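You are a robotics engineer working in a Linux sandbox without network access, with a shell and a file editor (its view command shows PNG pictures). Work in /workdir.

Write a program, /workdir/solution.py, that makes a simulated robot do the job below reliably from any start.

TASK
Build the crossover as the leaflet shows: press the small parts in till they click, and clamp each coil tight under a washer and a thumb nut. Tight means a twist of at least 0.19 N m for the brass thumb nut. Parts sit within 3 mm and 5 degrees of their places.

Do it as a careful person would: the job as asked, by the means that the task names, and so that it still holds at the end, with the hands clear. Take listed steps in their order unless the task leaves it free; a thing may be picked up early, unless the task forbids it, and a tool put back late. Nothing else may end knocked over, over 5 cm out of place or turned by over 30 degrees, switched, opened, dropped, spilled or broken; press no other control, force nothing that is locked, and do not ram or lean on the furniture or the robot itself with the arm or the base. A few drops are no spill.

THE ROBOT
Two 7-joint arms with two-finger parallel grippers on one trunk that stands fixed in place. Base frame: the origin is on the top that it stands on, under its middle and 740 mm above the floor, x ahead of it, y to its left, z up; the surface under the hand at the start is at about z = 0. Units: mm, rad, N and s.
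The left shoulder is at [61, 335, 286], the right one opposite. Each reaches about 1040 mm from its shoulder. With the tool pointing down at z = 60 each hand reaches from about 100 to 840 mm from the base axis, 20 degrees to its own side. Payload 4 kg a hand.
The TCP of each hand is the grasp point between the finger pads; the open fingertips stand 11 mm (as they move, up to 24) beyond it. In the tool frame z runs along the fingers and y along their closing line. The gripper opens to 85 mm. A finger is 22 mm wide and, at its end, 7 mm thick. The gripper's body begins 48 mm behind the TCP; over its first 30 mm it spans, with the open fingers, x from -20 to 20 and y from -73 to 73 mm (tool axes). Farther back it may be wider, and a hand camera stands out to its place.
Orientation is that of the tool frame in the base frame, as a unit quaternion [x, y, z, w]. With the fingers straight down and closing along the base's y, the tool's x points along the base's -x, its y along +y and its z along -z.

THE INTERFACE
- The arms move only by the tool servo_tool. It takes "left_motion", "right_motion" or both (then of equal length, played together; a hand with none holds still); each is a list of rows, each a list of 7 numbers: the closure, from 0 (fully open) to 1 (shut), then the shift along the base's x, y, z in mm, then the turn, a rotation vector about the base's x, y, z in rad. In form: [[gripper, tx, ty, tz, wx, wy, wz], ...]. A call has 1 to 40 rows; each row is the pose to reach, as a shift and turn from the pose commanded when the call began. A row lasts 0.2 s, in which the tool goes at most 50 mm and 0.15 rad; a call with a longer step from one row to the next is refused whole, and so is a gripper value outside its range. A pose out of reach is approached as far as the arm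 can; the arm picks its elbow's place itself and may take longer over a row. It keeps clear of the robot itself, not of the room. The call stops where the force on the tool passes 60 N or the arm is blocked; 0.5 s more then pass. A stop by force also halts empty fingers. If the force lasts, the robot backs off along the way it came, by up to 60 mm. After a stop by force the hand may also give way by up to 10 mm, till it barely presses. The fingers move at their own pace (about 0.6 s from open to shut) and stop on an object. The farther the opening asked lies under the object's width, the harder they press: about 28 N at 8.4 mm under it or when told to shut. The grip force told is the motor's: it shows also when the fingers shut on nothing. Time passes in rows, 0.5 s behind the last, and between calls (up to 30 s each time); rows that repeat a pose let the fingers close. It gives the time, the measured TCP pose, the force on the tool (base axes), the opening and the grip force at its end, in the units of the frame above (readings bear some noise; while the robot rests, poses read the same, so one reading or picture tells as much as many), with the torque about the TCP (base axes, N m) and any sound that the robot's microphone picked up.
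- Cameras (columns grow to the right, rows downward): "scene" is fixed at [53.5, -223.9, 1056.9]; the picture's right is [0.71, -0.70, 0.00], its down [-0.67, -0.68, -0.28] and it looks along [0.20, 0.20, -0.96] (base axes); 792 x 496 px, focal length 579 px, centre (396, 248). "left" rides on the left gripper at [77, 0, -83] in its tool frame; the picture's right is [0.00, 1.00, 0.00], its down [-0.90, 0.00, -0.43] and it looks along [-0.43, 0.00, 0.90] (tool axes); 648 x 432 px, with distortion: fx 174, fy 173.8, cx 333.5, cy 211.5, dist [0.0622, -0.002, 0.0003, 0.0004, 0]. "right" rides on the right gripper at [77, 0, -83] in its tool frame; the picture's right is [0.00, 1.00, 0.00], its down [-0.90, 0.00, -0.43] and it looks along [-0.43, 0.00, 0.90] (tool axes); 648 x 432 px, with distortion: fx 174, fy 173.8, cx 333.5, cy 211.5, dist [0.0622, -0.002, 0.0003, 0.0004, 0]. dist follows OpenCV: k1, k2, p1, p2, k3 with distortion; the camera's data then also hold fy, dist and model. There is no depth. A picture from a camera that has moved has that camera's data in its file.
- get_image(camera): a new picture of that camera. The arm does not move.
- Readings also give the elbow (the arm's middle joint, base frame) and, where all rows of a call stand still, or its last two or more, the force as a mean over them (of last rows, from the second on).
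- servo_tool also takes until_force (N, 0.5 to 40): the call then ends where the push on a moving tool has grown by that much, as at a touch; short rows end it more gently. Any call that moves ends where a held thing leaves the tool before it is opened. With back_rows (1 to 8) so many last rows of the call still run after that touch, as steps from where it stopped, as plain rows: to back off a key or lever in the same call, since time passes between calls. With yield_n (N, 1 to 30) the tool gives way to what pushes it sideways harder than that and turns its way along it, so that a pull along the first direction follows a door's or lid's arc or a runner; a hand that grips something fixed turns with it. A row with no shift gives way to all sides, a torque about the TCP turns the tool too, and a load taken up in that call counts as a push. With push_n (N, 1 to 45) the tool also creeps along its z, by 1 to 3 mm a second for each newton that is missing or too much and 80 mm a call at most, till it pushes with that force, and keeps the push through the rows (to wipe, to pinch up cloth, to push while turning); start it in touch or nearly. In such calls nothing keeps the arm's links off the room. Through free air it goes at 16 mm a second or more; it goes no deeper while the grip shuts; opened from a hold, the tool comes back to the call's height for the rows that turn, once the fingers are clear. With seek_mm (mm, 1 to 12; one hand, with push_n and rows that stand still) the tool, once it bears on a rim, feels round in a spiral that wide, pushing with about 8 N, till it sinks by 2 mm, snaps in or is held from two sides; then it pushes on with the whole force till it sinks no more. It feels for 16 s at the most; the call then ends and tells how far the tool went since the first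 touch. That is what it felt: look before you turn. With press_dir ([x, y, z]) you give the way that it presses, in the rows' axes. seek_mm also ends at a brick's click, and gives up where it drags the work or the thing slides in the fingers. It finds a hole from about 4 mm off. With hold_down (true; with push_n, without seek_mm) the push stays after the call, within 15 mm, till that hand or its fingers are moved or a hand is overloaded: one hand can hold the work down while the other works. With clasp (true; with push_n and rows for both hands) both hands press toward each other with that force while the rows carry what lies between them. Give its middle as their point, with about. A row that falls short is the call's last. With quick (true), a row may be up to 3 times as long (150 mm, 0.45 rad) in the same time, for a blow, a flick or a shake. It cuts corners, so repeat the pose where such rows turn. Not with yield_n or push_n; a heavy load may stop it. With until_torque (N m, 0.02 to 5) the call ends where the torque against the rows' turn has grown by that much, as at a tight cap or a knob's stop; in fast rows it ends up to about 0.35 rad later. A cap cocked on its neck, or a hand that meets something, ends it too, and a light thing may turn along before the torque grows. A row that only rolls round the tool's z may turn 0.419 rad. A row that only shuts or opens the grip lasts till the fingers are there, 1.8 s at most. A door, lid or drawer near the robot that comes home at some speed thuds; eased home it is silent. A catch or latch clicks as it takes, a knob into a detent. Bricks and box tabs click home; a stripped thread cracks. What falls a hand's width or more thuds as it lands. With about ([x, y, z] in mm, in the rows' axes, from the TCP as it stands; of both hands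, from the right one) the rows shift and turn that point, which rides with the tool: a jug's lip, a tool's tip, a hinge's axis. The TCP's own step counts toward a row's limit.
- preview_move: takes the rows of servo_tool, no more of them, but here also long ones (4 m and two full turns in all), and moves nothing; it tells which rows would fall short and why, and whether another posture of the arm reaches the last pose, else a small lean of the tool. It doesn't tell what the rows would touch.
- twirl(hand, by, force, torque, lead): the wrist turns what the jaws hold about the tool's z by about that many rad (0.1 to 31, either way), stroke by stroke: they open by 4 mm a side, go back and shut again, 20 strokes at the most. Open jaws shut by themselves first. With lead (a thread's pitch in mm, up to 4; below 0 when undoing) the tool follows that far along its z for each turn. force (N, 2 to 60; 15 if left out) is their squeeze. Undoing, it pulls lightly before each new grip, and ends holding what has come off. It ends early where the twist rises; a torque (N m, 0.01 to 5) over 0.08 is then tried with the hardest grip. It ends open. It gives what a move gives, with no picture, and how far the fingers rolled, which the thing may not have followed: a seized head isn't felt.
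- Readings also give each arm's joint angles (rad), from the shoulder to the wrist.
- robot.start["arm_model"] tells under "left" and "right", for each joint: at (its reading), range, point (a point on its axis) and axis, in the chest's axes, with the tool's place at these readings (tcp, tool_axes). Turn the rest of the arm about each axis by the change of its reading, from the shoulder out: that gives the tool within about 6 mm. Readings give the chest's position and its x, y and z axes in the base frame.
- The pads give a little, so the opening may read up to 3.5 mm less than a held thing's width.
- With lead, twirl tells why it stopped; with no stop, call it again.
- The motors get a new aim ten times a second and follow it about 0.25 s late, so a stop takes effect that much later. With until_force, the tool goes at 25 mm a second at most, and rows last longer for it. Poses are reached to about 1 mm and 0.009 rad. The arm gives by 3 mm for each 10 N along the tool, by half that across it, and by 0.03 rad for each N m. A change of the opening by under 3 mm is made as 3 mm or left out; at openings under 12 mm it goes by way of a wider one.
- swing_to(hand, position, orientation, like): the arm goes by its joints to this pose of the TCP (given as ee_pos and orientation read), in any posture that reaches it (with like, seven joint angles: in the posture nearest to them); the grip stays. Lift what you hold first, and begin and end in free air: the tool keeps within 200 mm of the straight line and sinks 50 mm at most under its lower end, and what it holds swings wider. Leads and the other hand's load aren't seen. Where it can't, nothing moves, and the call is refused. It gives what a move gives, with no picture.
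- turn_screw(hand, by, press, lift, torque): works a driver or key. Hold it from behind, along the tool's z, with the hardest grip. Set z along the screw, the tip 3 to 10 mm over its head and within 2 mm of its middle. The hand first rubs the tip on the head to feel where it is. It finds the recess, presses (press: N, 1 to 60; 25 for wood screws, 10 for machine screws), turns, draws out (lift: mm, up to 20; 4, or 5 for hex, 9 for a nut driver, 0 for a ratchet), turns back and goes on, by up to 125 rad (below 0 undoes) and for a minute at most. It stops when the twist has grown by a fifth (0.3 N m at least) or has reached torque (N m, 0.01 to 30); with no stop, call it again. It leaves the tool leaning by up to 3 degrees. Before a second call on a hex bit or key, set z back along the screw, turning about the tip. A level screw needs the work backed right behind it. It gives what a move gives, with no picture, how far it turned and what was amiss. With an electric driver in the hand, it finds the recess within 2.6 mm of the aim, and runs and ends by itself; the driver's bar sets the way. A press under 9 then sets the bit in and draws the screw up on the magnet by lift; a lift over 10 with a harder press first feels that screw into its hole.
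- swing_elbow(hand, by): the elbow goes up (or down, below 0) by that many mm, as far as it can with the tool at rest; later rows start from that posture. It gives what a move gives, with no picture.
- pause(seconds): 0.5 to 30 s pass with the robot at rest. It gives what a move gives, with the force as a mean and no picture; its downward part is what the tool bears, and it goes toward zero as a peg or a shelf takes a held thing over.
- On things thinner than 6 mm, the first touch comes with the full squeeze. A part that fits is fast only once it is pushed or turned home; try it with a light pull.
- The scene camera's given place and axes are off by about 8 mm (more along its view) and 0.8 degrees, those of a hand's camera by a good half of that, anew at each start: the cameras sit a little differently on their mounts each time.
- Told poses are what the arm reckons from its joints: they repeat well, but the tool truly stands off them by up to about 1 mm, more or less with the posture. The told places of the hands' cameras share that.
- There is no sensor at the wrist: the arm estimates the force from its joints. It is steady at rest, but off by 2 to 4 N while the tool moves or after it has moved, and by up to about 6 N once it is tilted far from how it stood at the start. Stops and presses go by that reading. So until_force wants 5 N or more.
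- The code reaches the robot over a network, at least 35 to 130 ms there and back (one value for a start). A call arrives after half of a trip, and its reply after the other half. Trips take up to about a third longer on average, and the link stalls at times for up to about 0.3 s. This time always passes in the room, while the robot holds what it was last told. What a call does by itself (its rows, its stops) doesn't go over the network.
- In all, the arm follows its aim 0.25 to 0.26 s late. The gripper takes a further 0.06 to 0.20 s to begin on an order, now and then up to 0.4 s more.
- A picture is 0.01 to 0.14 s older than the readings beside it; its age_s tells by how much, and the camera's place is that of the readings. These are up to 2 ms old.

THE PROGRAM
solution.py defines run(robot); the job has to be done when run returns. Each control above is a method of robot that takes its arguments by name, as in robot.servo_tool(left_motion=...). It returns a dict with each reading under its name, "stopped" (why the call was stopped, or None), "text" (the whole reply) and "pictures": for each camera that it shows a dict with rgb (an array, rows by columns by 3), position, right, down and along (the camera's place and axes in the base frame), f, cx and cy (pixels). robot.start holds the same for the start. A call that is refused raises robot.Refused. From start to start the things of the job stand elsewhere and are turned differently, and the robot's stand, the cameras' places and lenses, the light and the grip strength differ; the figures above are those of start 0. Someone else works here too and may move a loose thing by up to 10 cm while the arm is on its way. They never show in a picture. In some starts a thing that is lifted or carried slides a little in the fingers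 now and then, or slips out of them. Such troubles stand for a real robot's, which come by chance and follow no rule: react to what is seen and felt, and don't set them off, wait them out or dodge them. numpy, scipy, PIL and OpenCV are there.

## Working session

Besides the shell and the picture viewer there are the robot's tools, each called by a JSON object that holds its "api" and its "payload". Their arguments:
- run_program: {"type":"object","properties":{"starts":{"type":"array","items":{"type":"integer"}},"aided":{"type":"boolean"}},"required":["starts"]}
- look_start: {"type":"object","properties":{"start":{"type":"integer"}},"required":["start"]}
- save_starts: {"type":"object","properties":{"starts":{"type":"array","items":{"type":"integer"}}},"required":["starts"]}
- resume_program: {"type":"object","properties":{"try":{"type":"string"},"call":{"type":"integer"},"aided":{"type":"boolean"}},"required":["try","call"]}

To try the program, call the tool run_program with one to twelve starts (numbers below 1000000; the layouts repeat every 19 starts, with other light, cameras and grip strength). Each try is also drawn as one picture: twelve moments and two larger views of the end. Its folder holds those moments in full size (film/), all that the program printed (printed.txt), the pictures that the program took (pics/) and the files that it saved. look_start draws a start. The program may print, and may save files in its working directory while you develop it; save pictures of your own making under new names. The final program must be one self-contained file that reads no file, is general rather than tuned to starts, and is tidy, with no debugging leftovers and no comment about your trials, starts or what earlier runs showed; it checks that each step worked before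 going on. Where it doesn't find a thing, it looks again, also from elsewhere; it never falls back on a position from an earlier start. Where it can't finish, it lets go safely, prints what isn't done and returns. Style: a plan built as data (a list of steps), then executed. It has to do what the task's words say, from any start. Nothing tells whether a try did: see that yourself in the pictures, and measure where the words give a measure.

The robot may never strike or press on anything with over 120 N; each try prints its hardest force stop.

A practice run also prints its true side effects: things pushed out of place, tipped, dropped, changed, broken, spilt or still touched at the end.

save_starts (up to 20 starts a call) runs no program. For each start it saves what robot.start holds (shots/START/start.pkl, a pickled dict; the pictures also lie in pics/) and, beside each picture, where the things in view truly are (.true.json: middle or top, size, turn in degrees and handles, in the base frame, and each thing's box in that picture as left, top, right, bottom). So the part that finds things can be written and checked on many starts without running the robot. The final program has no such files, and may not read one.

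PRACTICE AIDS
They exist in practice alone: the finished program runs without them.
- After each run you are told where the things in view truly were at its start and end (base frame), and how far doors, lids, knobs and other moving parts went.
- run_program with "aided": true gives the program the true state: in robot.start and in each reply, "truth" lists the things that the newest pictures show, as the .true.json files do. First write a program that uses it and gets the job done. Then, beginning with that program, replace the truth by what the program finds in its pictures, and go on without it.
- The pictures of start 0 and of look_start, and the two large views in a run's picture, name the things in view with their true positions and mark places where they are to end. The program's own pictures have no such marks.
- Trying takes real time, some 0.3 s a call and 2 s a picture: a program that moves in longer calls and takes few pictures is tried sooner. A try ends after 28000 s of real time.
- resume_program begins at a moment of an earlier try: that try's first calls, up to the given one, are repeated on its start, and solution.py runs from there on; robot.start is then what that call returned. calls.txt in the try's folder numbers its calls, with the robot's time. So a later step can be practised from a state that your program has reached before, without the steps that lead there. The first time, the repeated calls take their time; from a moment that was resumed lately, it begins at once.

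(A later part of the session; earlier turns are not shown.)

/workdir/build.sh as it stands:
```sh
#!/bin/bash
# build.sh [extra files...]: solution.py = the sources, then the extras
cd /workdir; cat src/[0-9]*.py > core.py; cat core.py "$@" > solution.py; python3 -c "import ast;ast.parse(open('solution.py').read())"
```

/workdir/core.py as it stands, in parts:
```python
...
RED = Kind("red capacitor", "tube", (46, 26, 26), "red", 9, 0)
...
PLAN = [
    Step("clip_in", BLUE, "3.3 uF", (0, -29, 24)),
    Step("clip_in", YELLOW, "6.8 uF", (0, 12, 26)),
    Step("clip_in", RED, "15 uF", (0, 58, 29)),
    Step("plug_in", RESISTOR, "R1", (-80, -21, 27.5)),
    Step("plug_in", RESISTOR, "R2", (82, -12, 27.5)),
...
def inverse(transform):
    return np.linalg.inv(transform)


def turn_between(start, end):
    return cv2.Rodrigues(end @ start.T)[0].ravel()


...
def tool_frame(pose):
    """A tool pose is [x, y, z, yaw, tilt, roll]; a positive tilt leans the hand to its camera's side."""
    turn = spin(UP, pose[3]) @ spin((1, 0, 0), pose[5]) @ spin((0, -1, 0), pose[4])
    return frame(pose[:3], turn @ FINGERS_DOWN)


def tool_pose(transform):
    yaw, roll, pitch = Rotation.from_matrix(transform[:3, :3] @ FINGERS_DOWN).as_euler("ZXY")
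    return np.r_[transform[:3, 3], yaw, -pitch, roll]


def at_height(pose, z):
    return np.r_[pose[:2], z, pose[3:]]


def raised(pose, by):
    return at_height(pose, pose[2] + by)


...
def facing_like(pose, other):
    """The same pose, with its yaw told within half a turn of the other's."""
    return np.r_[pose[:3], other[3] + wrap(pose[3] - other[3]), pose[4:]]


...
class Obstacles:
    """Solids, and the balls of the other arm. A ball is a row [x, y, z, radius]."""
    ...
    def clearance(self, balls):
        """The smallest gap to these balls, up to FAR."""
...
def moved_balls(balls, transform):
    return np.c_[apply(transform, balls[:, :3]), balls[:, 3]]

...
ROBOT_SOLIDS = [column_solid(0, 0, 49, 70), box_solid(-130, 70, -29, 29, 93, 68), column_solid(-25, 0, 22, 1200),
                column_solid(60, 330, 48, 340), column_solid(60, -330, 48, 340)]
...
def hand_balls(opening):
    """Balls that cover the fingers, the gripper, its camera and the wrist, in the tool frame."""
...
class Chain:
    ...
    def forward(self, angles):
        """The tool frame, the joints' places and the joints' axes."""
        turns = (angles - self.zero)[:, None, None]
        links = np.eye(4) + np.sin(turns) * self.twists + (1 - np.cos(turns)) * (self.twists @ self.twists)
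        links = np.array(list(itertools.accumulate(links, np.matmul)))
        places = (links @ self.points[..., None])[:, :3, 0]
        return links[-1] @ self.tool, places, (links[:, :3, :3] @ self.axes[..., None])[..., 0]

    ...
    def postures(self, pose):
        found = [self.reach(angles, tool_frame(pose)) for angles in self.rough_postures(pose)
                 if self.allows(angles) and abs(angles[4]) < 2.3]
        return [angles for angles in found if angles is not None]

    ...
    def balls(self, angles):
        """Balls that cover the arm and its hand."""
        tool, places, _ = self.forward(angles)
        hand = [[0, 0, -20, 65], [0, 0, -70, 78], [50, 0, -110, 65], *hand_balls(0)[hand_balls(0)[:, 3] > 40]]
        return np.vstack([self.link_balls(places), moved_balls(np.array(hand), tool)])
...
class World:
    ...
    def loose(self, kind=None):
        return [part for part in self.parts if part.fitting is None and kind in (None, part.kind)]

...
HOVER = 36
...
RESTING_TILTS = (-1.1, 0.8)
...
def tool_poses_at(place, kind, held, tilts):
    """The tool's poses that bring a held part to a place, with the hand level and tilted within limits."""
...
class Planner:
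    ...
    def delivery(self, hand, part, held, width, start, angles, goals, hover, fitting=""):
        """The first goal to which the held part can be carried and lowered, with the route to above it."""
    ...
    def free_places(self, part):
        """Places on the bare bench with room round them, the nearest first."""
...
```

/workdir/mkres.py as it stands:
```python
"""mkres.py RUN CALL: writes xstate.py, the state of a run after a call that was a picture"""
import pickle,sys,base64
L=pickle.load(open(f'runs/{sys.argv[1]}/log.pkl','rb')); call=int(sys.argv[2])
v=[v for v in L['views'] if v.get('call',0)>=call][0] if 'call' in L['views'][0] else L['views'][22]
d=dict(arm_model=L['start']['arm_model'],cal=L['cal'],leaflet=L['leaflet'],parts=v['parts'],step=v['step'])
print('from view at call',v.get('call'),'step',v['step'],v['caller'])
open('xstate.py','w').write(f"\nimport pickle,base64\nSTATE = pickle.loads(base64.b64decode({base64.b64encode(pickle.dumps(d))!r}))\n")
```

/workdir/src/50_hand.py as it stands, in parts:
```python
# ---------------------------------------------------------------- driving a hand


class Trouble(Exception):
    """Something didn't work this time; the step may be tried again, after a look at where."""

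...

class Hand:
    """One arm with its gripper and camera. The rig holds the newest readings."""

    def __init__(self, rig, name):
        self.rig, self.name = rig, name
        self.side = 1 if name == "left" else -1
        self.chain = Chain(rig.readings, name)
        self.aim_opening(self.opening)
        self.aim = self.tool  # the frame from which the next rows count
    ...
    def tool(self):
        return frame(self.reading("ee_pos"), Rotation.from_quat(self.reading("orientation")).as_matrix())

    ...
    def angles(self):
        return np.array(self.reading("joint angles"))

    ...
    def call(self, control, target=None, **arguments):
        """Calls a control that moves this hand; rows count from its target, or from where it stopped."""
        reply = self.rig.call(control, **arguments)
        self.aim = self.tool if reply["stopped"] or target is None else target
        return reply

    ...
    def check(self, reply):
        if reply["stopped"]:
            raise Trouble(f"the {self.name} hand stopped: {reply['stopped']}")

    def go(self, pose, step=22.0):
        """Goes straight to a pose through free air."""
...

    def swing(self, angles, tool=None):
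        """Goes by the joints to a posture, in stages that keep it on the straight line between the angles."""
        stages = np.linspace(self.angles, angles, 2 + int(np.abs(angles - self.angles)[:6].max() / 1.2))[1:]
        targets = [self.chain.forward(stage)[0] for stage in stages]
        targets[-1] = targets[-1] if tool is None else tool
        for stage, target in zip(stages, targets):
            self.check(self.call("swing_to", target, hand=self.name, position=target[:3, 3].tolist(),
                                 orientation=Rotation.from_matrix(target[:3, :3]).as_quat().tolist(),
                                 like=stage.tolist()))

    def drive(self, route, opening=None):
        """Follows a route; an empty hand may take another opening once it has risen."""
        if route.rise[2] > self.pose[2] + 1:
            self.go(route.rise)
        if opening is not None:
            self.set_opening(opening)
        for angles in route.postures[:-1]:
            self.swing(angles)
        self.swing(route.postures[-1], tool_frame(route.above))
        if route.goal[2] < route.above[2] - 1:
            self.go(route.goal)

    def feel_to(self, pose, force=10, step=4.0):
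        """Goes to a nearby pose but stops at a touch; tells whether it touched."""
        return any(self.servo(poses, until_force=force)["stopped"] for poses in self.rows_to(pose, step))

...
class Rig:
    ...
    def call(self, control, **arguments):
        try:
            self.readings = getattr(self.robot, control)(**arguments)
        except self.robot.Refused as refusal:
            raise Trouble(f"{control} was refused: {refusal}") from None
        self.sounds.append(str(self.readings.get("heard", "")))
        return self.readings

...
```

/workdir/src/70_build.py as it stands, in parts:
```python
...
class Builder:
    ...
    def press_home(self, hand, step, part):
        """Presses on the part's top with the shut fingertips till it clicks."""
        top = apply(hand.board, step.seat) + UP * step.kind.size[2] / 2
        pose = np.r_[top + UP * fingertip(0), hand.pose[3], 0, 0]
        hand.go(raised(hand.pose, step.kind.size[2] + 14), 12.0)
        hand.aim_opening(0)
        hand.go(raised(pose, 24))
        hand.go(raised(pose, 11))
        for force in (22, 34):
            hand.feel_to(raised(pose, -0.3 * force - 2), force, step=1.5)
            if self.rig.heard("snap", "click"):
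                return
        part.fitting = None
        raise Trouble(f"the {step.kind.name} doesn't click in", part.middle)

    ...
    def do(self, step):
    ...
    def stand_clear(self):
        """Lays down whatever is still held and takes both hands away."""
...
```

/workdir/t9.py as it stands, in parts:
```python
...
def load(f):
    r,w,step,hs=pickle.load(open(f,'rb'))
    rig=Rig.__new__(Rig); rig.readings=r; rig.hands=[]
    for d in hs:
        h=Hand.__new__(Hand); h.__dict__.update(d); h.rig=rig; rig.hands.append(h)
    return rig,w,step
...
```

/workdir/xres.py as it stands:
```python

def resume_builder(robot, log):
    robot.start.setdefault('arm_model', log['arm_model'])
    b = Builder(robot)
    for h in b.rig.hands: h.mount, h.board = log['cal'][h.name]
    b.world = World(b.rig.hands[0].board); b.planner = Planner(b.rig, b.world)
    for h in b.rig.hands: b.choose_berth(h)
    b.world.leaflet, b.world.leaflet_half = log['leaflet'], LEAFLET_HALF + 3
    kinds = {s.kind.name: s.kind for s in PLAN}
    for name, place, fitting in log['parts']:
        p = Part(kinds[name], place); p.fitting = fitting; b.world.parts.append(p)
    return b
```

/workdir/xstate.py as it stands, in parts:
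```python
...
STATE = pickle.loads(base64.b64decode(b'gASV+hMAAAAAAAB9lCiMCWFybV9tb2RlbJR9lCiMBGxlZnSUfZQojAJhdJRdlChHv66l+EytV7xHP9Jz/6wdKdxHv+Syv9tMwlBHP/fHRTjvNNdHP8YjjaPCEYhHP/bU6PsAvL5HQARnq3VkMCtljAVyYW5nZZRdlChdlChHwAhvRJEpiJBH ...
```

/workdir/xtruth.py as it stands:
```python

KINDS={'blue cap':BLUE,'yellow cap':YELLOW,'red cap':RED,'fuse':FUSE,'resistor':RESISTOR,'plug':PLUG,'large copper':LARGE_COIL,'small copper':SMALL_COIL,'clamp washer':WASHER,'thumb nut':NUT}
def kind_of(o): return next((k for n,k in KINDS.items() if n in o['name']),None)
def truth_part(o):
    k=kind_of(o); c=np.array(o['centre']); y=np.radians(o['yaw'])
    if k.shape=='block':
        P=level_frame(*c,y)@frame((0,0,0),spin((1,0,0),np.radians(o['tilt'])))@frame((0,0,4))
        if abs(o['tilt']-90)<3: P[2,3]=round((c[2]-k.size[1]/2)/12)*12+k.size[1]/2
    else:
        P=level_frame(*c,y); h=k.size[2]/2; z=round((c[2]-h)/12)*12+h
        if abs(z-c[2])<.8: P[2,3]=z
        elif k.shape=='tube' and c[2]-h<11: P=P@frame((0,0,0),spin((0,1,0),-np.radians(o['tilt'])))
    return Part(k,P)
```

```bash
cd /workdir; sed -n 30,200p runs/017_start1/trace.txt | cut -c1-230 | head -84
```

```text
50 109.6 l swing<drive<travel<look_over<survey None  -> [406.4  341.2  148.     0.96  -0.3    0.  ] w 85.3 F [-2.6, 1.5, 2.2] Tz 0.1   
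52 112.3 l swing<drive<travel<look_over<survey None  -> [586.1  351.9  147.9    0.96  -0.3    0.  ] w 85.3 F [-0.9, -0.3, 2.5] Tz 0.01   
54 120.2 l swing<drive<park<pick None  -> [309.9  643.2  333.9   -2.24   0.     0.  ] w 85.3 F [0.2, 1.0, 1.3] Tz -0.07   
55 121.7 r set_opening<drive<pick (1, array([0.65, 0.  , 0.  , 0.  , 0.  , 0.  , 0.  ]))  -> [ 309.8  -642.3   334.4     2.24   -0.     -0.  ] w 30.4 F [0.9, 2.2, 0.6] Tz 0.1   
56 126.4 r swing<drive<pick<try_step None  -> [ 433.8  -303.3   198.3     1.84   -0.      0.  ] w 30.4 F [0.5, -1.0, 0.1] Tz -0.02   
57 131.1 r swing<drive<pick<try_step None  -> [210.4  -72.9   95.1    1.45  -0.    -0.  ] w 30.4 F [1.5, 2.0, 0.0] Tz 0.1   
58 132.1 r go<drive<pick (2, array([  0.65,   0.  ,   0.  , -30.18,   0.  ,   0.  ,   0.  ]))  -> [210.2  -73.1   65.2    1.45  -0.    -0.  ] w 30.4 F [0.0, 1.5, 0.3] Tz 0.04   
60 133.0 r go<pick<try_step (1, array([ 0.65, -0.  ,  0.  , -8.  ,  0.  ,  0.  ,  0.  ]))  -> [210.3  -73.1   57.6    1.45  -0.    -0.  ] w 30.4 F [-0.6, 1.5, 1.9] Tz 0.08   
61 134.9 r feel_to<pick (7, array([  0.65,   0.  ,   0.  , -28.  ,   0.  ,   0.  ,   0.  ])) {'until_force': 10} -> [209.9  -73.2   29.1    1.45  -0.    -0.  ] w 30.4 F [-0.3, 1.5, 1.3] Tz 0.02   
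62 136.2 r set_opening<pick<try_step (1, array([1., 0., 0., 0., 0., 0., 0.]))  -> [209.8  -73.3   29.1    1.45  -0.    -0.  ] w 16.0 F [-0.3, 1.5, 1.3] Tz 0.03   
64 137.5 r go<pick<try_step (3, array([ 1.,  0.,  0., 36.,  0.,  0.,  0.]))  -> [209.6  -72.9   65.1    1.45  -0.    -0.  ] w 16.0 F [0.2, 2.3, 1.0] Tz -0.04   
65 138.5 r go<drive<carry<over_seat (2, array([ 1.  , -0.4 ,  0.1 , 35.88, -0.  ,  0.  ,  0.  ]))  -> [209.8  -72.6  101.3    1.45  -0.    -0.  ] w 16.0 F [0.2, 0.6, 1.0] Tz 0.08   
66 140.6 r swing<drive<carry<over_seat<clip_in None  -> [361.6   19.4  100.9    1.57  -0.     0.  ] w 16.0 F [-1.2, 0.3, 0.4] Tz 0.1   
67 141.6 r go<drive<carry<over_seat (2, array([  1.  ,   0.  ,   0.  , -38.21,   0.  ,   0.  ,   0.  ]))  -> [361.2   19.6   62.8    1.57  -0.     0.  ] w 16.0 F [-1.1, 2.3, 1.4] Tz 0.11   
69 142.5 r go<over_seat<clip_in<try_step (1, array([ 1.,  0.,  0., -3.,  0.,  0.,  0.]))  -> [361.3   19.5   59.6    1.57  -0.     0.  ] w 16.0 F [-0.6, 1.7, 2.2] Tz 0.1   
70 144.3 r feel_to<lower<clip_in (6, array([  1.,   0.,   0., -13.,   0.,   0.,   0.])) {'until_force': 10} -> [361.1   20.3   50.3    1.57  -0.    -0.  ] w 16.0 F [-2.2, 1.0, 7.3] Tz 0.01   
71 145.8 r set_opening<let_go<clip_in<try_step (1, array([0.71, 0.  , 0.  , 0.  , 0.  , 0.  , 0.  ]))  -> [361.    20.3   50.2    1.57  -0.     0.  ] w 24.8 F [-0.9, 2.5, 0.4] Tz 0.02   
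72 147.0 r go<press_home<clip_in<try_step (3, array([ 0.71, -0.11,  0.7 , 33.31, -0.  ,  0.  , -0.  ]))  -> [361.    20.8   80.3    1.57  -0.     0.  ] w 24.8 F [0.9, 0.3, 0.9] Tz 0.04   
73 148.3 r go<press_home<clip_in<try_step (1, array([ 1.  ,  0.11, -0.38, -0.32,  0.  , -0.  , -0.  ]))  -> [360.7   20.1   80.2    1.57  -0.    -0.  ] w 0.0 F [0.8, 0.1, 1.2] Tz 0.06   
74 149.1 r go<press_home<clip_in<try_step (1, array([  1.,   0.,   0., -13.,   0.,   0.,   0.]))  -> [360.8   20.1   66.7    1.57  -0.     0.  ] w 0.0 F [-0.4, 0.2, 0.1] Tz 0.11   
75 152.5 r feel_to<press_home<clip_in (14, array([  1. ,   0. ,   0. , -19.6,   0. ,   0. ,   0. ])) {'until_force': 22} -> [361.8   20.6   54.6    1.57   0.    -0.  ] w 0.0 F [-2.3, -1.7, 17.1] Tz 0.02  snap 
76 153.9 r go<try_step<do (4, array([ 1.  ,  0.69,  0.68, 43.32, -0.  , -0.  ,  0.  ]))  -> [362.1   20.5   90.6    1.57  -0.    -0.  ] w 0.0 F [-0.6, 2.2, 1.3] Tz 0.02   
78 154.9 r go<drive<pick (1, array([ 1.  ,  0.3 , -0.1 ,  4.43, -0.  ,  0.  , -0.  ]))  -> [362.2   20.8   94.9    1.57  -0.     0.  ] w 0.0 F [0.2, 1.5, 0.5] Tz 0.06   
79 156.1 r set_opening<drive<pick (1, array([0.6, 0. , 0. , 0. , 0. , 0. , 0. ]))  -> [362.3   20.8   94.9    1.57  -0.     0.  ] w 34.0 F [0.2, 1.4, 0.5] Tz 0.06   
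80 163.8 r swing<drive<pick<try_step None  -> [ 395.9  -314.4    94.6    -3.09   -0.     -0.01] w 34.0 F [1.0, 1.9, -0.5] Tz -0.03   
81 164.6 r go<drive<pick (1, array([  0.6 ,   0.  ,   0.  , -15.93,   0.  ,   0.  ,   0.  ]))  -> [ 396.3  -314.7    78.8    -3.09   -0.     -0.01] w 34.0 F [-0.9, -0.1, 0.9] Tz -0.01   
83 165.5 r go<pick<try_step (1, array([ 0.6,  0. , -0. , -8. ,  0. ,  0. ,  0. ]))  -> [ 395.9  -314.2    70.6    -3.09   -0.     -0.01] w 34.0 F [0.2, 1.3, 1.1] Tz -0.08   
84 167.6 r feel_to<pick (7, array([  0.6,   0. ,   0. , -28. ,   0. ,   0. ,   0. ])) {'until_force': 10} -> [ 395.9  -314.1    42.6    -3.09   -0.     -0.01] w 34.0 F [-0.2, 2.6, 0.6] Tz -0.03   
85 168.8 r set_opening<pick<try_step (1, array([1., 0., 0., 0., 0., 0., 0.]))  -> [ 395.8  -313.9    43.4    -3.09   -0.     -0.01] w 20.0 F [-0.4, 2.7, 0.2] Tz -0.06   
87 170.1 r go<pick<try_step (3, array([ 1.,  0.,  0., 36.,  0.,  0.,  0.]))  -> [ 395.9  -314.     79.     -3.09   -0.     -0.01] w 20.0 F [-0.2, 1.0, -0.5] Tz -0.09   
88 171.1 r go<drive<carry<over_seat (2, array([ 1.  , -0.1 ,  0.  , 24.33,  0.01,  0.  ,  0.  ]))  -> [ 395.9  -314.    103.4    -3.09   -0.     -0.01] w 20.0 F [-0.5, 1.3, -0.3] Tz 0.1   
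89 174.1 r swing<drive<carry<over_seat<clip_in None  -> [402.1   19.5  103.2   -1.57  -0.     0.  ] w 20.0 F [1.3, 0.6, 0.8] Tz 0.04   
90 175.1 r go<drive<carry<over_seat (2, array([  1.  ,   0.  ,   0.  , -37.21,   0.  ,   0.  ,   0.  ]))  -> [402.4   19.9   65.9   -1.58  -0.     0.  ] w 20.0 F [-2.1, 1.1, -0.1] Tz 0.03   
92 176.0 r go<over_seat<clip_in<try_step (1, array([ 1.,  0.,  0., -3.,  0.,  0.,  0.]))  -> [402.2   20.    62.5   -1.57  -0.     0.  ] w 20.0 F [-1.6, 0.3, 1.4] Tz 0.05   
93 177.8 r feel_to<lower<clip_in (6, array([  1.,   0.,   0., -14.,   0.,   0.,   0.])) {'until_force': 10} -> [402.3   19.6   50.3   -1.58   0.     0.  ] w 20.0 F [-0.9, -1.0, 5.3] Tz 0.07   
94 178.8 r set_opening<let_go<clip_in<try_step (1, array([0.66, 0.  , 0.  , 0.  , 0.  , 0.  , 0.  ]))  -> [402.3   19.5   49.    -1.57   0.     0.  ] w 28.8 F [0.0, -0.8, 2.6] Tz 0.04   
95 180.0 r go<press_home<clip_in<try_step (3, array([ 0.66,  0.19, -0.24, 33.81, -0.  , -0.  ,  0.01]))  -> [401.9   19.7   83.5   -1.57  -0.     0.  ] w 28.8 F [-1.4, 1.7, -0.7] Tz -0.02   
96 181.3 r go<press_home<clip_in<try_step (1, array([ 1.  , -0.19,  0.43,  0.88, -0.  ,  0.  ,  0.  ]))  -> [402.    19.7   84.1   -1.57  -0.     0.  ] w 0.0 F [-0.9, 1.3, -0.6] Tz -0.02   
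97 182.1 r go<press_home<clip_in<try_step (1, array([  1.,   0.,   0., -13.,   0.,   0.,   0.]))  -> [402.5   20.    70.4   -1.57   0.     0.  ] w 0.0 F [-1.1, 2.3, 1.2] Tz 0.1   
98 185.5 r feel_to<press_home<clip_in (14, array([  1. ,   0. ,   0. , -19.6,   0. ,   0. ,   0. ])) {'until_force': 22} -> [403.2   19.6   59.1   -1.57   0.     0.01] w 0.0 F [-2.0, -1.9, 17.3] Tz 0.15   
99 186.7 r feel_to<press_home<clip_in (3, array([ 1. ,  0. ,  0. , -3.6,  0. ,  0. ,  0. ])) {'until_force': 34} -> [403.3   19.7   59.    -1.57   0.     0.  ] w 0.0 F [-3.8, -3.3, 23.1] Tz 0.15  snap 
100 188.1 r go<try_step<do (4, array([ 1.  ,  1.19, -0.23, 47.32,  0.  , -0.  , -0.  ]))  -> [402.9   19.3   94.8   -1.57  -0.     0.  ] w 0.0 F [-1.8, 1.2, 0.1] Tz 0.06   
102 189.6 r go<drive<park<pick (1, array([ 1.  , -0.4 , -0.4 ,  1.14,  0.  ,  0.  ,  0.  ]))  -> [402.6   19.1   96.3   -1.57  -0.     0.  ] w 0.0 F [-1.4, 1.0, 0.6] Tz 0.09   
103 192.6 r swing<drive<park<pick None  -> [ 520.8 -354.   219.5   -2.8   -0.     0. ] w 0.0 F [0.7, 1.9, 1.0] Tz -0.01   
104 195.5 r swing<drive<park<pick None  -> [ 309.8  -642.7   333.9     2.24    0.     -0.  ] w 0.0 F [-0.5, 0.6, -0.4] Tz 0.02   
105 197.1 l set_opening<drive<pick (1, array([0.58, 0.  , 0.  , 0.  , 0.  , 0.  , 0.  ]))  -> [310.1  643.1  333.8   -2.24   0.     0.  ] w 36.4 F [-0.2, 1.3, 1.6] Tz -0.05   
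106 201.7 l swing<drive<pick<try_step None  -> [431.6  250.8  168.5    1.58   0.    -0.  ] w 36.4 F [-0.3, 1.0, 1.3] Tz 0.11   
107 206.3 l swing<drive<pick<try_step None  -> [ 299.3  -356.4    96.8    -0.91    0.3     0.  ] w 36.4 F [-0.1, 2.1, 3.5] Tz -0.07   
108 207.5 l go<drive<pick (2, array([  0.58,   0.  ,   0.  , -32.6 ,   0.  ,   0.  ,   0.  ]))  -> [ 300.2  -355.9    64.3    -0.91    0.3     0.  ] w 36.4 F [-0.3, 1.3, 2.1] Tz -0.12   
110 208.4 l go<pick<try_step (1, array([ 0.58,  0.  , -0.  , -8.  ,  0.  ,  0.  ,  0.  ]))  -> [ 299.3 -356.4   56.6   -0.9    0.3    0. ] w 36.4 F [1.6, 1.9, 4.5] Tz -0.11   
111 210.4 l feel_to<pick (7, array([  0.58,   0.  ,   0.  , -28.  ,   0.  ,   0.  ,   0.  ])) {'until_force': 10} -> [ 299.1  -356.4    28.4    -0.91    0.3     0.  ] w 36.4 F [-0.8, 1.3, 1.8] Tz -0.1   
112 211.4 l set_opening<pick<try_step (1, array([1., 0., 0., 0., 0., 0., 0.]))  -> [ 299.1  -356.5    28.5    -0.91    0.3     0.  ] w 25.6 F [-0.8, 1.3, 2.0] Tz -0.11   
114 212.8 l go<pick<try_step (3, array([ 1.,  0.,  0., 36.,  0.,  0.,  0.]))  -> [ 299.8 -355.8   64.9   -0.9    0.3    0. ] w 25.6 F [-2.0, 0.0, 3.2] Tz 0.16   
115 213.8 l go<drive<carry<lay_down (2, array([ 1.  ,  0.06,  0.19, 36.09,  0.  ,  0.  ,  0.  ]))  -> [ 300.  -355.9  100.4   -0.9    0.3    0. ] w 25.6 F [-0.7, 0.9, 2.4] Tz -0.07   
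116 swing_to REFUSED swing_to was refused: it found no way there; nothing moved
117 214.7 l go<recover<do (1, array([ 1.  ,  0.2 , -0.1 , -0.11,  0.  ,  0.  ,  0.  ]))  -> [ 299.8  -356.    100.2    -0.91    0.3     0.  ] w 25.6 F [-0.9, 0.9, 2.4] Tz -0.02   
118 swing_to REFUSED swing_to was refused: it found no way there; nothing moved
119 215.7 l go<recover<do (1, array([ 1. , -0.2, -0.1, -0.2,  0. , -0. , -0. ]))  -> [ 299.8  -356.    100.1    -0.91    0.3     0.  ] w 25.6 F [-1.0, 0.9, 2.4] Tz -0.02   
120 swing_to REFUSED swing_to was refused: it found no way there; nothing moved
121 216.6 l go<recover<do (1, array([ 1. ,  0. ,  0. , -0.1,  0. ,  0. ,  0. ]))  -> [ 299.7  -356.    100.1    -0.91    0.3     0.  ] w 25.6 F [-1.0, 1.0, 2.5] Tz -0.01   
122 swing_to REFUSED swing_to was refused: it found no way there; nothing moved
123 217.6 l go<recover<do (1, array([ 1. , -0.1,  0. ,  0. ,  0. ,  0. ,  0. ]))  -> [ 299.8  -356.    100.2    -0.91    0.3     0.  ] w 25.6 F [-0.9, 1.1, 2.5] Tz -0.02   
124 swing_to REFUSED swing_to was refused: it found no way there; nothing moved
125 218.5 l go<recover<do (1, array([1. , 0.1, 0. , 0.1, 0. , 0. , 0. ]))  -> [ 299.8  -356.    100.2    -0.91    0.3     0.  ] w 25.6 F [-1.0, 1.1, 2.5] Tz -0.02   
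126 swing_to REFUSED swing_to was refused: it found no way there; nothing moved
127 219.4 l go<recover<do (1, array([1., 0., 0., 0., 0., 0., 0.]))  -> [ 299.7  -356.    100.1    -0.91    0.3     0.  ] w 25.6 F [-1.0, 1.0, 2.5] Tz -0.01   
128 swing_to REFUSED swing_to was refused: it found no way there; nothing moved
129 220.3 l go<recover<do (1, array([ 1. , -0.1,  0. , -0.1,  0. ,  0. ,  0. ]))  -> [ 299.7  -356.    100.1    -0.91    0.3     0.  ] w 25.6 F [-0.9, 1.0, 2.4] Tz -0.02   
130 swing_to REFUSED swing_to was refused: it found no way there; nothing moved
131 221.3 l go<recover<do (1, array([1., 0., 0., 0., 0., 0., 0.]))  -> [ 299.8  -356.    100.1    -0.91    0.3     0.  ] w 25.6 F [-1.0, 1.0, 2.5] Tz -0.03   
132 swing_to REFUSED swing_to was refused: it found no way there; nothing moved
133 222.2 l go<recover<do (1, array([1. , 0.1, 0. , 0. , 0. , 0. , 0. ]))  -> [ 299.7  -356.    100.1    -0.91    0.3     0.  ] w 25.6 F [-1.0, 1.1, 2.6] Tz -0.02   
134 swing_to REFUSED swing_to was refused: it found no way there; nothing moved
135 223.1 l go<recover<do (1, array([ 1. , -0.1,  0. ,  0. ,  0. ,  0. ,  0. ]))  -> [ 299.7  -356.    100.1    -0.91    0.3     0.  ] w 25.6 F [-0.9, 0.9, 2.5] Tz -0.02   
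136 swing_to REFUSED swing_to was refused: it found no way there; nothing moved
137 224.1 l go<recover<do (1, array([1., 0., 0., 0., 0., 0., 0.]))  -> [ 299.8  -356.    100.2    -0.91    0.3     0.  ] w 25.6 F [-0.9, 1.1, 2.6] Tz -0.02   
138 swing_to REFUSED swing_to was refused: it found no way there; nothing moved
139 225.0 l go<recover<stand_clear<run (1, array([1. , 0.1, 0. , 0.1, 0. , 0. , 0. ]))  -> [ 299.7  -356.    100.2    -0.91    0.3     0.  ] w 25.6 F [-1.1, 1.2, 2.8] Tz -0.01   
140 swing_to REFUSED swing_to was refused: it found no way there; nothing moved
```

View /workdir/runs/017_start1/film.png

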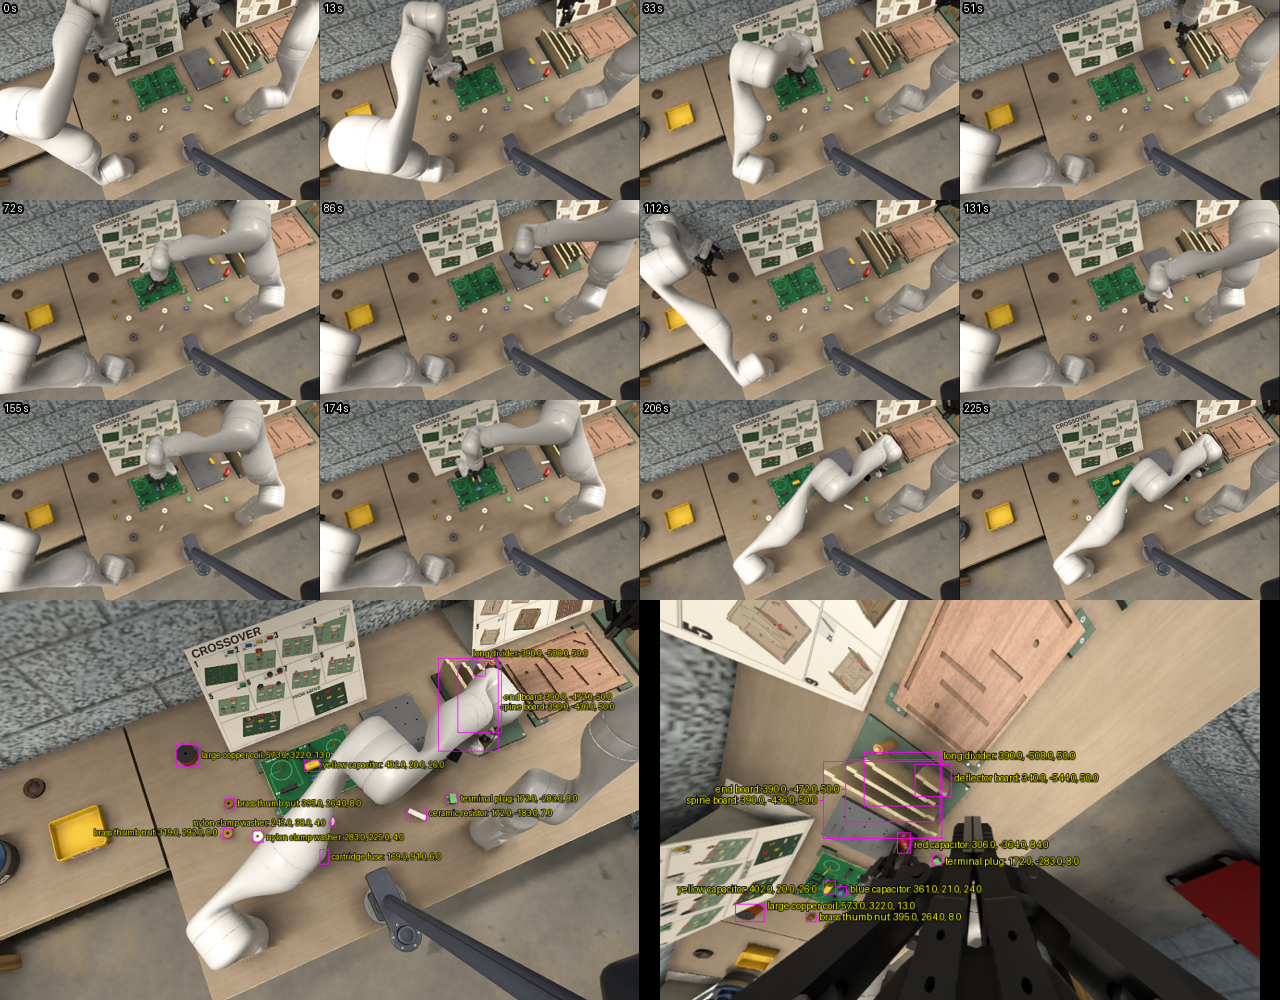

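```bash
cd /workdir; python3 mkres.py 017_start1 113; cat > x7.py <<'E'

def _run(robot):
    b = resume_builder(robot, STATE); L, R = b.rig.hands
    L.closure = 1.0
    part = b.world.loose(RED)[0]
    L.part, L.held = part, inverse(tool_frame(at_height(L.pose, 28.5))) @ part.place
    print(L.pose, L.angles, R.angles)
    places = b.planner.free_places(part)
    n = 0
    for place in places:
        f = b.planner.delivery(L, part, L.held, 26, L.pose, L.angles, tool_poses_at(place, RED, L.held, RESTING_TILTS), HOVER)
        if not f: continue
        r = f[1]; print('place', place[:2, 3], 'above', r.above, len(r.postures), r.postures[-1], 'gap other', Obstacles(ROBOT_SOLIDS, R.chain.balls(R.angles)).clearance(moved_balls(hand_balls(26), tool_frame(r.above))).round())
        T = tool_frame(facing_like(r.above, L.pose))
        pv = robot.preview_move(left_motion=[[1.0, *(T[:3, 3] - L.tool[:3, 3]).tolist(), *turn_between(L.tool[:3, :3], T[:3, :3]).tolist()]])
        print('  ', pv['text'][:300].replace('\n', ' | '))
        q0, T0 = L.angles, L.tool
        try:
            L.swing(r.postures[0]); print('   ok'); L.swing(q0, T0)
        except Trouble as e: print('   ', e)
        n += 1
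        if n > 7: break
E
./build.sh xtruth.py xlog.py xaid.py xres.py xstate.py x7.py
```

```text
from view at call 113 step 2 pick
```

{"api": "resume_program", "payload": {"try": "017_start1", "call": 115, "aided": true}}

```text
start 1: the program crashed; ended at 223 s after 5 calls; force stops 0; side effects: xo red is still touched; picture: runs/018_start1/film.png
truly, at the start (base frame, mm): large copper coil middle [573.0, 322.0, 13.0], turned 1.0 degrees; nylon clamp washer middle [283.0, 225.0, 4.0], turned -77.0 degrees; small copper coil middle [181.0, 238.0, 10.0], turned 122.0 degrees; nylon clamp washer middle [245.0, 38.0, 4.0], turned -25.0 degrees; brass thumb nut middle [395.0, 264.0, 8.0], turned -106.0 degrees; brass thumb nut middle [319.0, 292.0, 8.0], turned 85.0 degrees; red capacitor middle [306.0, -364.0, 13.0], turned -52.0 degrees; yellow capacitor middle [396.0, -314.0, 22.0], turned -177.0 degrees; blue capacitor middle [210.0, -73.0, 8.0], turned 83.0 degrees; cartridge fuse middle [169.0, 91.0, 6.0], turned 129.0 degrees; ceramic resistor middle [369.0, -387.0, 7.0], turned -100.0 degrees; ceramic resistor middle [172.0, -183.0, 7.0], turned -140.0 degrees; terminal plug middle [172.0, -283.0, 8.0], turned -18.0 degrees; terminal plug middle [250.0, -107.0, 8.0], turned 179.0 degrees; leaflet middle [633.0, 0.0, 133.0], turned -90.0 degrees; spine board middle [390.0, -436.0, 50.0], turned 0.0 degrees
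truly, at the end (base frame, mm): large copper coil middle [573.0, 322.0, 13.0], turned 1.0 degrees; nylon clamp washer middle [283.0, 225.0, 4.0], turned -77.0 degrees; small copper coil middle [181.0, 238.0, 10.0], turned 122.0 degrees; nylon clamp washer middle [245.0, 38.0, 4.0], turned -25.0 degrees; brass thumb nut middle [395.0, 264.0, 8.0], turned -106.0 degrees; brass thumb nut middle [319.0, 292.0, 8.0], turned 85.0 degrees; red capacitor middle [307.0, -364.0, 84.0], turned -51.0 degrees; yellow capacitor middle [402.0, 20.0, 26.0], turned -90.0 degrees; blue capacitor middle [361.0, 21.0, 24.0], turned 90.0 degrees; cartridge fuse middle [169.0, 91.0, 6.0], turned 129.0 degrees; ceramic resistor middle [369.0, -387.0, 7.0], turned -100.0 degrees; ceramic resistor middle [172.0, -183.0, 7.0], turned -140.0 degrees; terminal plug middle [172.0, -283.0, 8.0], turned -18.0 degrees; terminal plug middle [250.0, -107.0, 8.0], turned 179.0 degrees; spine board middle [390.0, -436.0, 50.0], turned 0.0 degrees; end board middle [390.0, -472.0, 50.0], turned 0.0 degrees
[ 299.9 -355.9  100.5   -0.9    0.3    0. ] [ 1.25  0.99 -0.06  0.97  0.2   0.91  2.66] [-0.89  0.22  0.02  1.52 -0.01  1.4   0.01]
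place [ 220.67 -340.08] above [ 220.85 -329.95  100.5    -1.57    0.3     0.  ] 1 [ 1.29  0.87 -0.    1.24 -0.11  0.75 -2.8 ] gap other 48.0
   every row is in reach
    swing_to was refused: it found no way there; nothing moved
place [ 220.13 -220.09] above [ 209.99 -219.91  100.5     0.      0.3     0.  ] 1 [1.46 0.79 0.   1.41 0.37 0.94 1.46] gap other 24.0
   every row is in reach
   ok
real 11 s; sounds []
Traceback (most recent call last):
  File "solution.py", line 1428, in run
    _run(robot)
    ~~~~^^^^^^^
  File "solution.py", line 1519, in _run
    r = f[1]; print('place', place[:2, 3], 'above', r.above, len(r.postures), r.postures[-1], 'gap other', Obstacles(ROBOT_SOLIDS, R.chain.balls(R.angles)).clearance(moved_balls(hand_balls(26), tool_frame(r.above))).round())
                                                                                                           ^^^^^^^^^^^^^^^^^^^^^^^^^^^^^^^^^^^^^^^^^^^^^^^^^^^^^^^^^^^^^^^^^^^^^^^^^^^^^^^^^^^^^^^^^^^^^^^^^^^^^^^^^^^^^^^^^^
AttributeError: 'float' object has no attribute 'round'
```

```bash
cd /workdir; cat > x7.py <<'E'

def _run(robot):
    b = resume_builder(robot, STATE); L, R = b.rig.hands
    L.closure = 1.0
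    q0 = L.angles; q1 = np.array([1.29, 0.87, 0, 1.24, -0.11, 0.75, -2.8])
    ob = Obstacles(ROBOT_SOLIDS, R.chain.balls(R.angles))
    for f in np.linspace(0, 1, 9)[1:]:
        q = q0 + f * (q1 - q0)
        g = float(ob.clearance(moved_balls(hand_balls(26), L.chain.forward(q)[0])))
        try: L.swing(q); print(f, 'ok', round(g), L.angles - q)
        except Trouble as e: print(f, round(g), e)
    for q in (q0, np.r_[q0[:6], -2.8], q0):
        try: L.swing(q); print('back ok')
        except Trouble as e: print('back', e)
E
./build.sh xtruth.py xlog.py xaid.py xres.py xstate.py x7.py
```

```text
(no output)
```

{"api": "resume_program", "payload": {"try": "017_start1", "call": 115, "aided": true}}

```text
start 1: the program ran to its end; ended at 238 s after 11 calls; force stops 0; side effects: xo red is still touched; picture: runs/019_start1/film.png
truly, at the start (base frame, mm): large copper coil middle [573.0, 322.0, 13.0], turned 1.0 degrees; nylon clamp washer middle [283.0, 225.0, 4.0], turned -77.0 degrees; small copper coil middle [181.0, 238.0, 10.0], turned 122.0 degrees; nylon clamp washer middle [245.0, 38.0, 4.0], turned -25.0 degrees; brass thumb nut middle [395.0, 264.0, 8.0], turned -106.0 degrees; brass thumb nut middle [319.0, 292.0, 8.0], turned 85.0 degrees; red capacitor middle [306.0, -364.0, 13.0], turned -52.0 degrees; yellow capacitor middle [396.0, -314.0, 22.0], turned -177.0 degrees; blue capacitor middle [210.0, -73.0, 8.0], turned 83.0 degrees; cartridge fuse middle [169.0, 91.0, 6.0], turned 129.0 degrees; ceramic resistor middle [369.0, -387.0, 7.0], turned -100.0 degrees; ceramic resistor middle [172.0, -183.0, 7.0], turned -140.0 degrees; terminal plug middle [172.0, -283.0, 8.0], turned -18.0 degrees; terminal plug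 middle [250.0, -107.0, 8.0], turned 179.0 degrees; leaflet middle [633.0, 0.0, 133.0], turned -90.0 degrees; spine board middle [390.0, -436.0, 50.0], turned 0.0 degrees
truly, at the end (base frame, mm): large copper coil middle [573.0, 322.0, 13.0], turned 1.0 degrees; nylon clamp washer middle [283.0, 225.0, 4.0], turned -77.0 degrees; brass thumb nut middle [395.0, 264.0, 8.0], turned -106.0 degrees; brass thumb nut middle [319.0, 292.0, 8.0], turned 85.0 degrees; red capacitor middle [303.0, -365.0, 84.0], turned -96.0 degrees; yellow capacitor middle [402.0, 20.0, 26.0], turned -90.0 degrees; blue capacitor middle [361.0, 21.0, 24.0], turned 90.0 degrees; ceramic resistor middle [369.0, -387.0, 7.0], turned -100.0 degrees; ceramic resistor middle [172.0, -183.0, 7.0], turned -140.0 degrees; terminal plug middle [172.0, -283.0, 8.0], turned -18.0 degrees; spine board middle [390.0, -436.0, 50.0], turned 0.0 degrees; end board middle [390.0, -472.0, 50.0], turned 0.0 degrees; long divider middle [390.0, -508.0, 50.0], turned 0.0 degrees; deflector board middle [340.0, -544.0, 50.0], turned 0.0 degrees; beech brace post middle [460.0, -544.0, 50.0], turned 90.0 degrees; mortised side panel middle [390.0, -770.0, 8.0], turned -90.0 degrees
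0.125 ok 60 [-0.    0.   -0.01 -0.    0.01  0.   -0.01]
0.25 ok 60 [-0.    0.   -0.01 -0.    0.02  0.   -0.01]
0.375 ok 60 [-0.   -0.   -0.    0.01  0.   -0.   -0.  ]
0.5 ok 60 [-0.   -0.   -0.01  0.01  0.01 -0.01 -0.01]
0.625 ok 60 [-0. -0. -0.  0. -0. -0.  0.]
0.75 ok 60 [ 0.   -0.    0.01  0.   -0.   -0.    0.  ]
0.875 ok 60 [ 0.01  0.    0.02 -0.01 -0.02  0.01  0.02]
1.0 ok 52 [ 0.01  0.    0.02 -0.   -0.03  0.01  0.02]
back swing_to was refused: it found no way there; nothing moved
back ok
back swing_to was refused: it found no way there; nothing moved
real 33 s; sounds []
```

```bash
cd /workdir; tail -3 runs/019_start1/calls.txt; head -2 runs/019_start1/calls.txt; python3 - <<'E'
p='src/50_hand.py'; s=open(p).read()
i=s.index('    def swing(self'); j=s.index('    def drive(self')
s=s[:i]+'''    def swing(self, angles, tool=None):
        """Goes by the joints to a posture, in stages that keep it on the straight line between the angles."""
        count = 1 + int(np.abs((angles - self.angles) / SWING_STAGE).max())
        stages = np.linspace(self.angles, angles, 1 + count)[1:]
        targets = [self.chain.forward(stage)[0] for stage in stages]
        targets[-1] = targets[-1] if tool is None else tool
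        for stage, target in zip(stages, targets):
            try:
                reply = self.call("swing_to", target, hand=self.name, position=target[:3, 3].tolist(),
                                  orientation=Rotation.from_matrix(target[:3, :3]).as_quat().tolist(),
                                  like=stage.tolist())
            except Refusal:
                for step in np.linspace(self.angles, stage, 7)[1:-1]:
                    self.go(tool_pose(self.chain.forward(step)[0]))
                self.go(tool_pose(target))
            else:
                self.check(reply)

'''+s[j:]
s=s.replace('''class Hand:''','''class Refusal(Trouble):
    """The robot refused a call, and nothing moved."""


class Hand:''').replace('raise Trouble(f"{control} was','raise Refusal(f"{control} was')
s=s.replace("driving a hand\n\n","driving a hand\n\nSWING_STAGE = np.array([1.2, 1.2, 1.2, 1.2, 1.6, 1.2, 3.2])\n\n")
open(p,'w').write(s)
p='src/70_build.py'; s=open(p).read()
s=s.replace('''        for force in (22, 34):
            hand.feel_to(raised(pose, -0.3 * force - 2), force, step=1.5)''','''        for force in (24, 36):
            hand.feel_to(raised(pose, -0.5 * force - 2), force, step=1.5)''')
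open(p,'w').write(s)
E
cat > mkres.py <<'E'
"""mkres.py RUN CALL: writes xstate.py, the state of a run at its first picture from that call on"""
import pickle,sys,base64
L=pickle.load(open(f'runs/{sys.argv[1]}/log.pkl','rb')); call=int(sys.argv[2])
v=[v for v in L['views'] if v.get('call',0)>call][0]
d=dict(arm_model=L['start']['arm_model'],cal=L['cal'],leaflet=L['leaflet'],parts=v['parts'],step=v['step'],call=call)
print('from view at call',v.get('call'),'step',v['step'],v['caller'])
open('xstate.py','w').write(f"\nimport pickle,base64\nSTATE = pickle.loads(base64.b64decode({base64.b64encode(pickle.dumps(d))!r}))\n_N[0] = STATE['call']\n")
E
cat >> xres.py <<'E'
def _run(robot):
    b = resume_builder(robot, STATE)
    try:
        for step in PLAN[STATE['step']:]: b.do(step)
    except Trouble as t: print('Stopped', t)
    b.stand_clear()
E
python3 mkres.py 017_start1 101;  ./build.sh xtruth.py xlog.py xaid.py xres.py xstate.py
```

```text
122 233.1 s swing_to
123 235.9 s swing_to
124 237.6 s swing_to
1 0.8 s servo_tool
2 2.0 s servo_tool
from view at call 109 step 2 pick
```

{"api": "resume_program", "payload": {"try": "017_start1", "call": 101, "aided": true}}

```text
start 1: the program ran to its end; ended at 852 s after 256 calls; force stops 0; side effects: none; picture: runs/020_start1/film.png
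truly, at the start (base frame, mm): large copper coil middle [573.0, 322.0, 13.0], turned 1.0 degrees; nylon clamp washer middle [283.0, 225.0, 4.0], turned -77.0 degrees; small copper coil middle [181.0, 238.0, 10.0], turned 122.0 degrees; nylon clamp washer middle [245.0, 38.0, 4.0], turned -25.0 degrees; brass thumb nut middle [395.0, 264.0, 8.0], turned -106.0 degrees; brass thumb nut middle [319.0, 292.0, 8.0], turned 85.0 degrees; red capacitor middle [306.0, -364.0, 13.0], turned -52.0 degrees; yellow capacitor middle [396.0, -314.0, 22.0], turned -177.0 degrees; blue capacitor middle [210.0, -73.0, 8.0], turned 83.0 degrees; cartridge fuse middle [169.0, 91.0, 6.0], turned 129.0 degrees; ceramic resistor middle [369.0, -387.0, 7.0], turned -100.0 degrees; ceramic resistor middle [172.0, -183.0, 7.0], turned -140.0 degrees; terminal plug middle [172.0, -283.0, 8.0], turned -18.0 degrees; terminal plug middle [250.0, -107.0, 8.0], turned 179.0 degrees; leaflet middle [633.0, 0.0, 133.0], turned -90.0 degrees; spine board middle [390.0, -436.0, 50.0], turned 0.0 degrees
truly, at the end (base frame, mm): large copper coil middle [573.0, 322.0, 13.0], turned 1.0 degrees; nylon clamp washer middle [283.0, 225.0, 4.0], turned -77.0 degrees; small copper coil middle [181.0, 238.0, 10.0], turned 122.0 degrees; nylon clamp washer middle [245.0, 38.0, 4.0], turned -25.0 degrees; brass thumb nut middle [395.0, 264.0, 8.0], turned -106.0 degrees; brass thumb nut middle [319.0, 292.0, 8.0], turned 85.0 degrees; red capacitor middle [448.0, 20.0, 29.0], turned -90.0 degrees; yellow capacitor middle [402.0, 20.0, 26.0], turned -90.0 degrees; blue capacitor middle [361.0, 21.0, 24.0], turned 90.0 degrees; cartridge fuse middle [169.0, 91.0, 6.0], turned 129.0 degrees; ceramic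 resistor middle [369.0, -387.0, 7.0], turned -100.0 degrees; ceramic resistor middle [218.0, -15.0, 7.0], turned 0.0 degrees; terminal plug middle [172.0, -283.0, 8.0], turned -18.0 degrees; terminal plug middle [250.0, -107.0, 8.0], turned 179.0 degrees; deflector board middle [340.0, -544.0, 50.0], turned 0.0 degrees; long divider middle [390.0, -508.0, 50.0], turned 0.0 degrees
-- 2 red capacitor t=188 view 0 call 101
   pick left at [ 306. -364.   13.] yaw/tilt [-0.91  0.3 ] w 26 rank 4.3 rest [ 221. -340.]
   held off [-0.03 -0.03  0.  ] yaw -52.0 tilt 28 w 25.6
   pick left at [ 221. -340.   13.] yaw/tilt [-1.57  0.  ] w 26 rank 5.0 rest None
   held off [-0.1  0.  -0. ] yaw -90.0 tilt 28 w 25.6
   held off [ 0.73 -0.17 -0.6 ] yaw -90.0 tilt 28 w 25.6
   seated (array([ 0.95, -0.94,  0.01]), -90.0, 24) ['snap']
-- 3 resistor t=267 view 6 call 144
   pick left at [ 169. -180.    6.] yaw/tilt [-0.87  0.  ] w 48 rank 4.9 rest [ 180. -180.]
   held off [-0.12 -0.1   0.5 ] yaw -140.0 tilt 90 w 48.0
   pick right at [ 180. -180.    6.] yaw/tilt [-1.05 -0.92] w 48 rank 3.8 rest None
   held off [0.15 0.09 0.5 ] yaw 30.0 tilt 90 w 48.0
   held off [-0.88 -0.09 -0.36] yaw -90.0 tilt 0 w 47.6
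R1: the resistor doesn't click in
   pick left at [383. 100.  29.] yaw/tilt [-3.15  0.6 ] w 48 rank 4.3 rest None
   pick right at [375. 101.  20.] yaw/tilt [-3.14 -0.6 ] w 48 rank -0.7 rest [219. -20.]
R1: the fingers didn't get the resistor squarely
   pick right at [375. 101.  20.] yaw/tilt [ 0.  -0.6] w 48 rank 2.2 rest [219. -20.]
   held off [-0.    0.35 -0.  ] yaw -90.0 tilt 107 w 48.0
   pick left at [219. -20.   6.] yaw/tilt [-1.57 -0.92] w 48 rank 4.0 rest None
R1: the fingers didn't get the resistor squarely
   pick left at [219. -26.   6.] yaw/tilt [-1.57 -0.92] w 48 rank 4.0 rest None
R1: the fingers didn't get the resistor squarely
   pick left at [219. -25.   6.] yaw/tilt [-1.57 -0.92] w 48 rank 4.0 rest None
R1: the fingers didn't get the resistor squarely
   pick left at [220. -24.   6.] yaw/tilt [-1.55 -0.92] w 48 rank 4.0 rest None
R1: the fingers didn't get the resistor squarely
   pick left at [218. -23.   6.] yaw/tilt [-1.55 -0.92] w 48 rank 4.0 rest None
R1: the fingers didn't get the resistor squarely
   pick left at [216. -21.   6.] yaw/tilt [-1.57 -0.92] w 48 rank 4.0 rest None
R1: the fingers didn't get the resistor squarely
   pick left at [217. -21.   6.] yaw/tilt [-1.59 -0.92] w 48 rank 4.0 rest None
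R1: the fingers didn't get the resistor squarely
Stopped the resistor could not be fitted
real 652 s; sounds []
```

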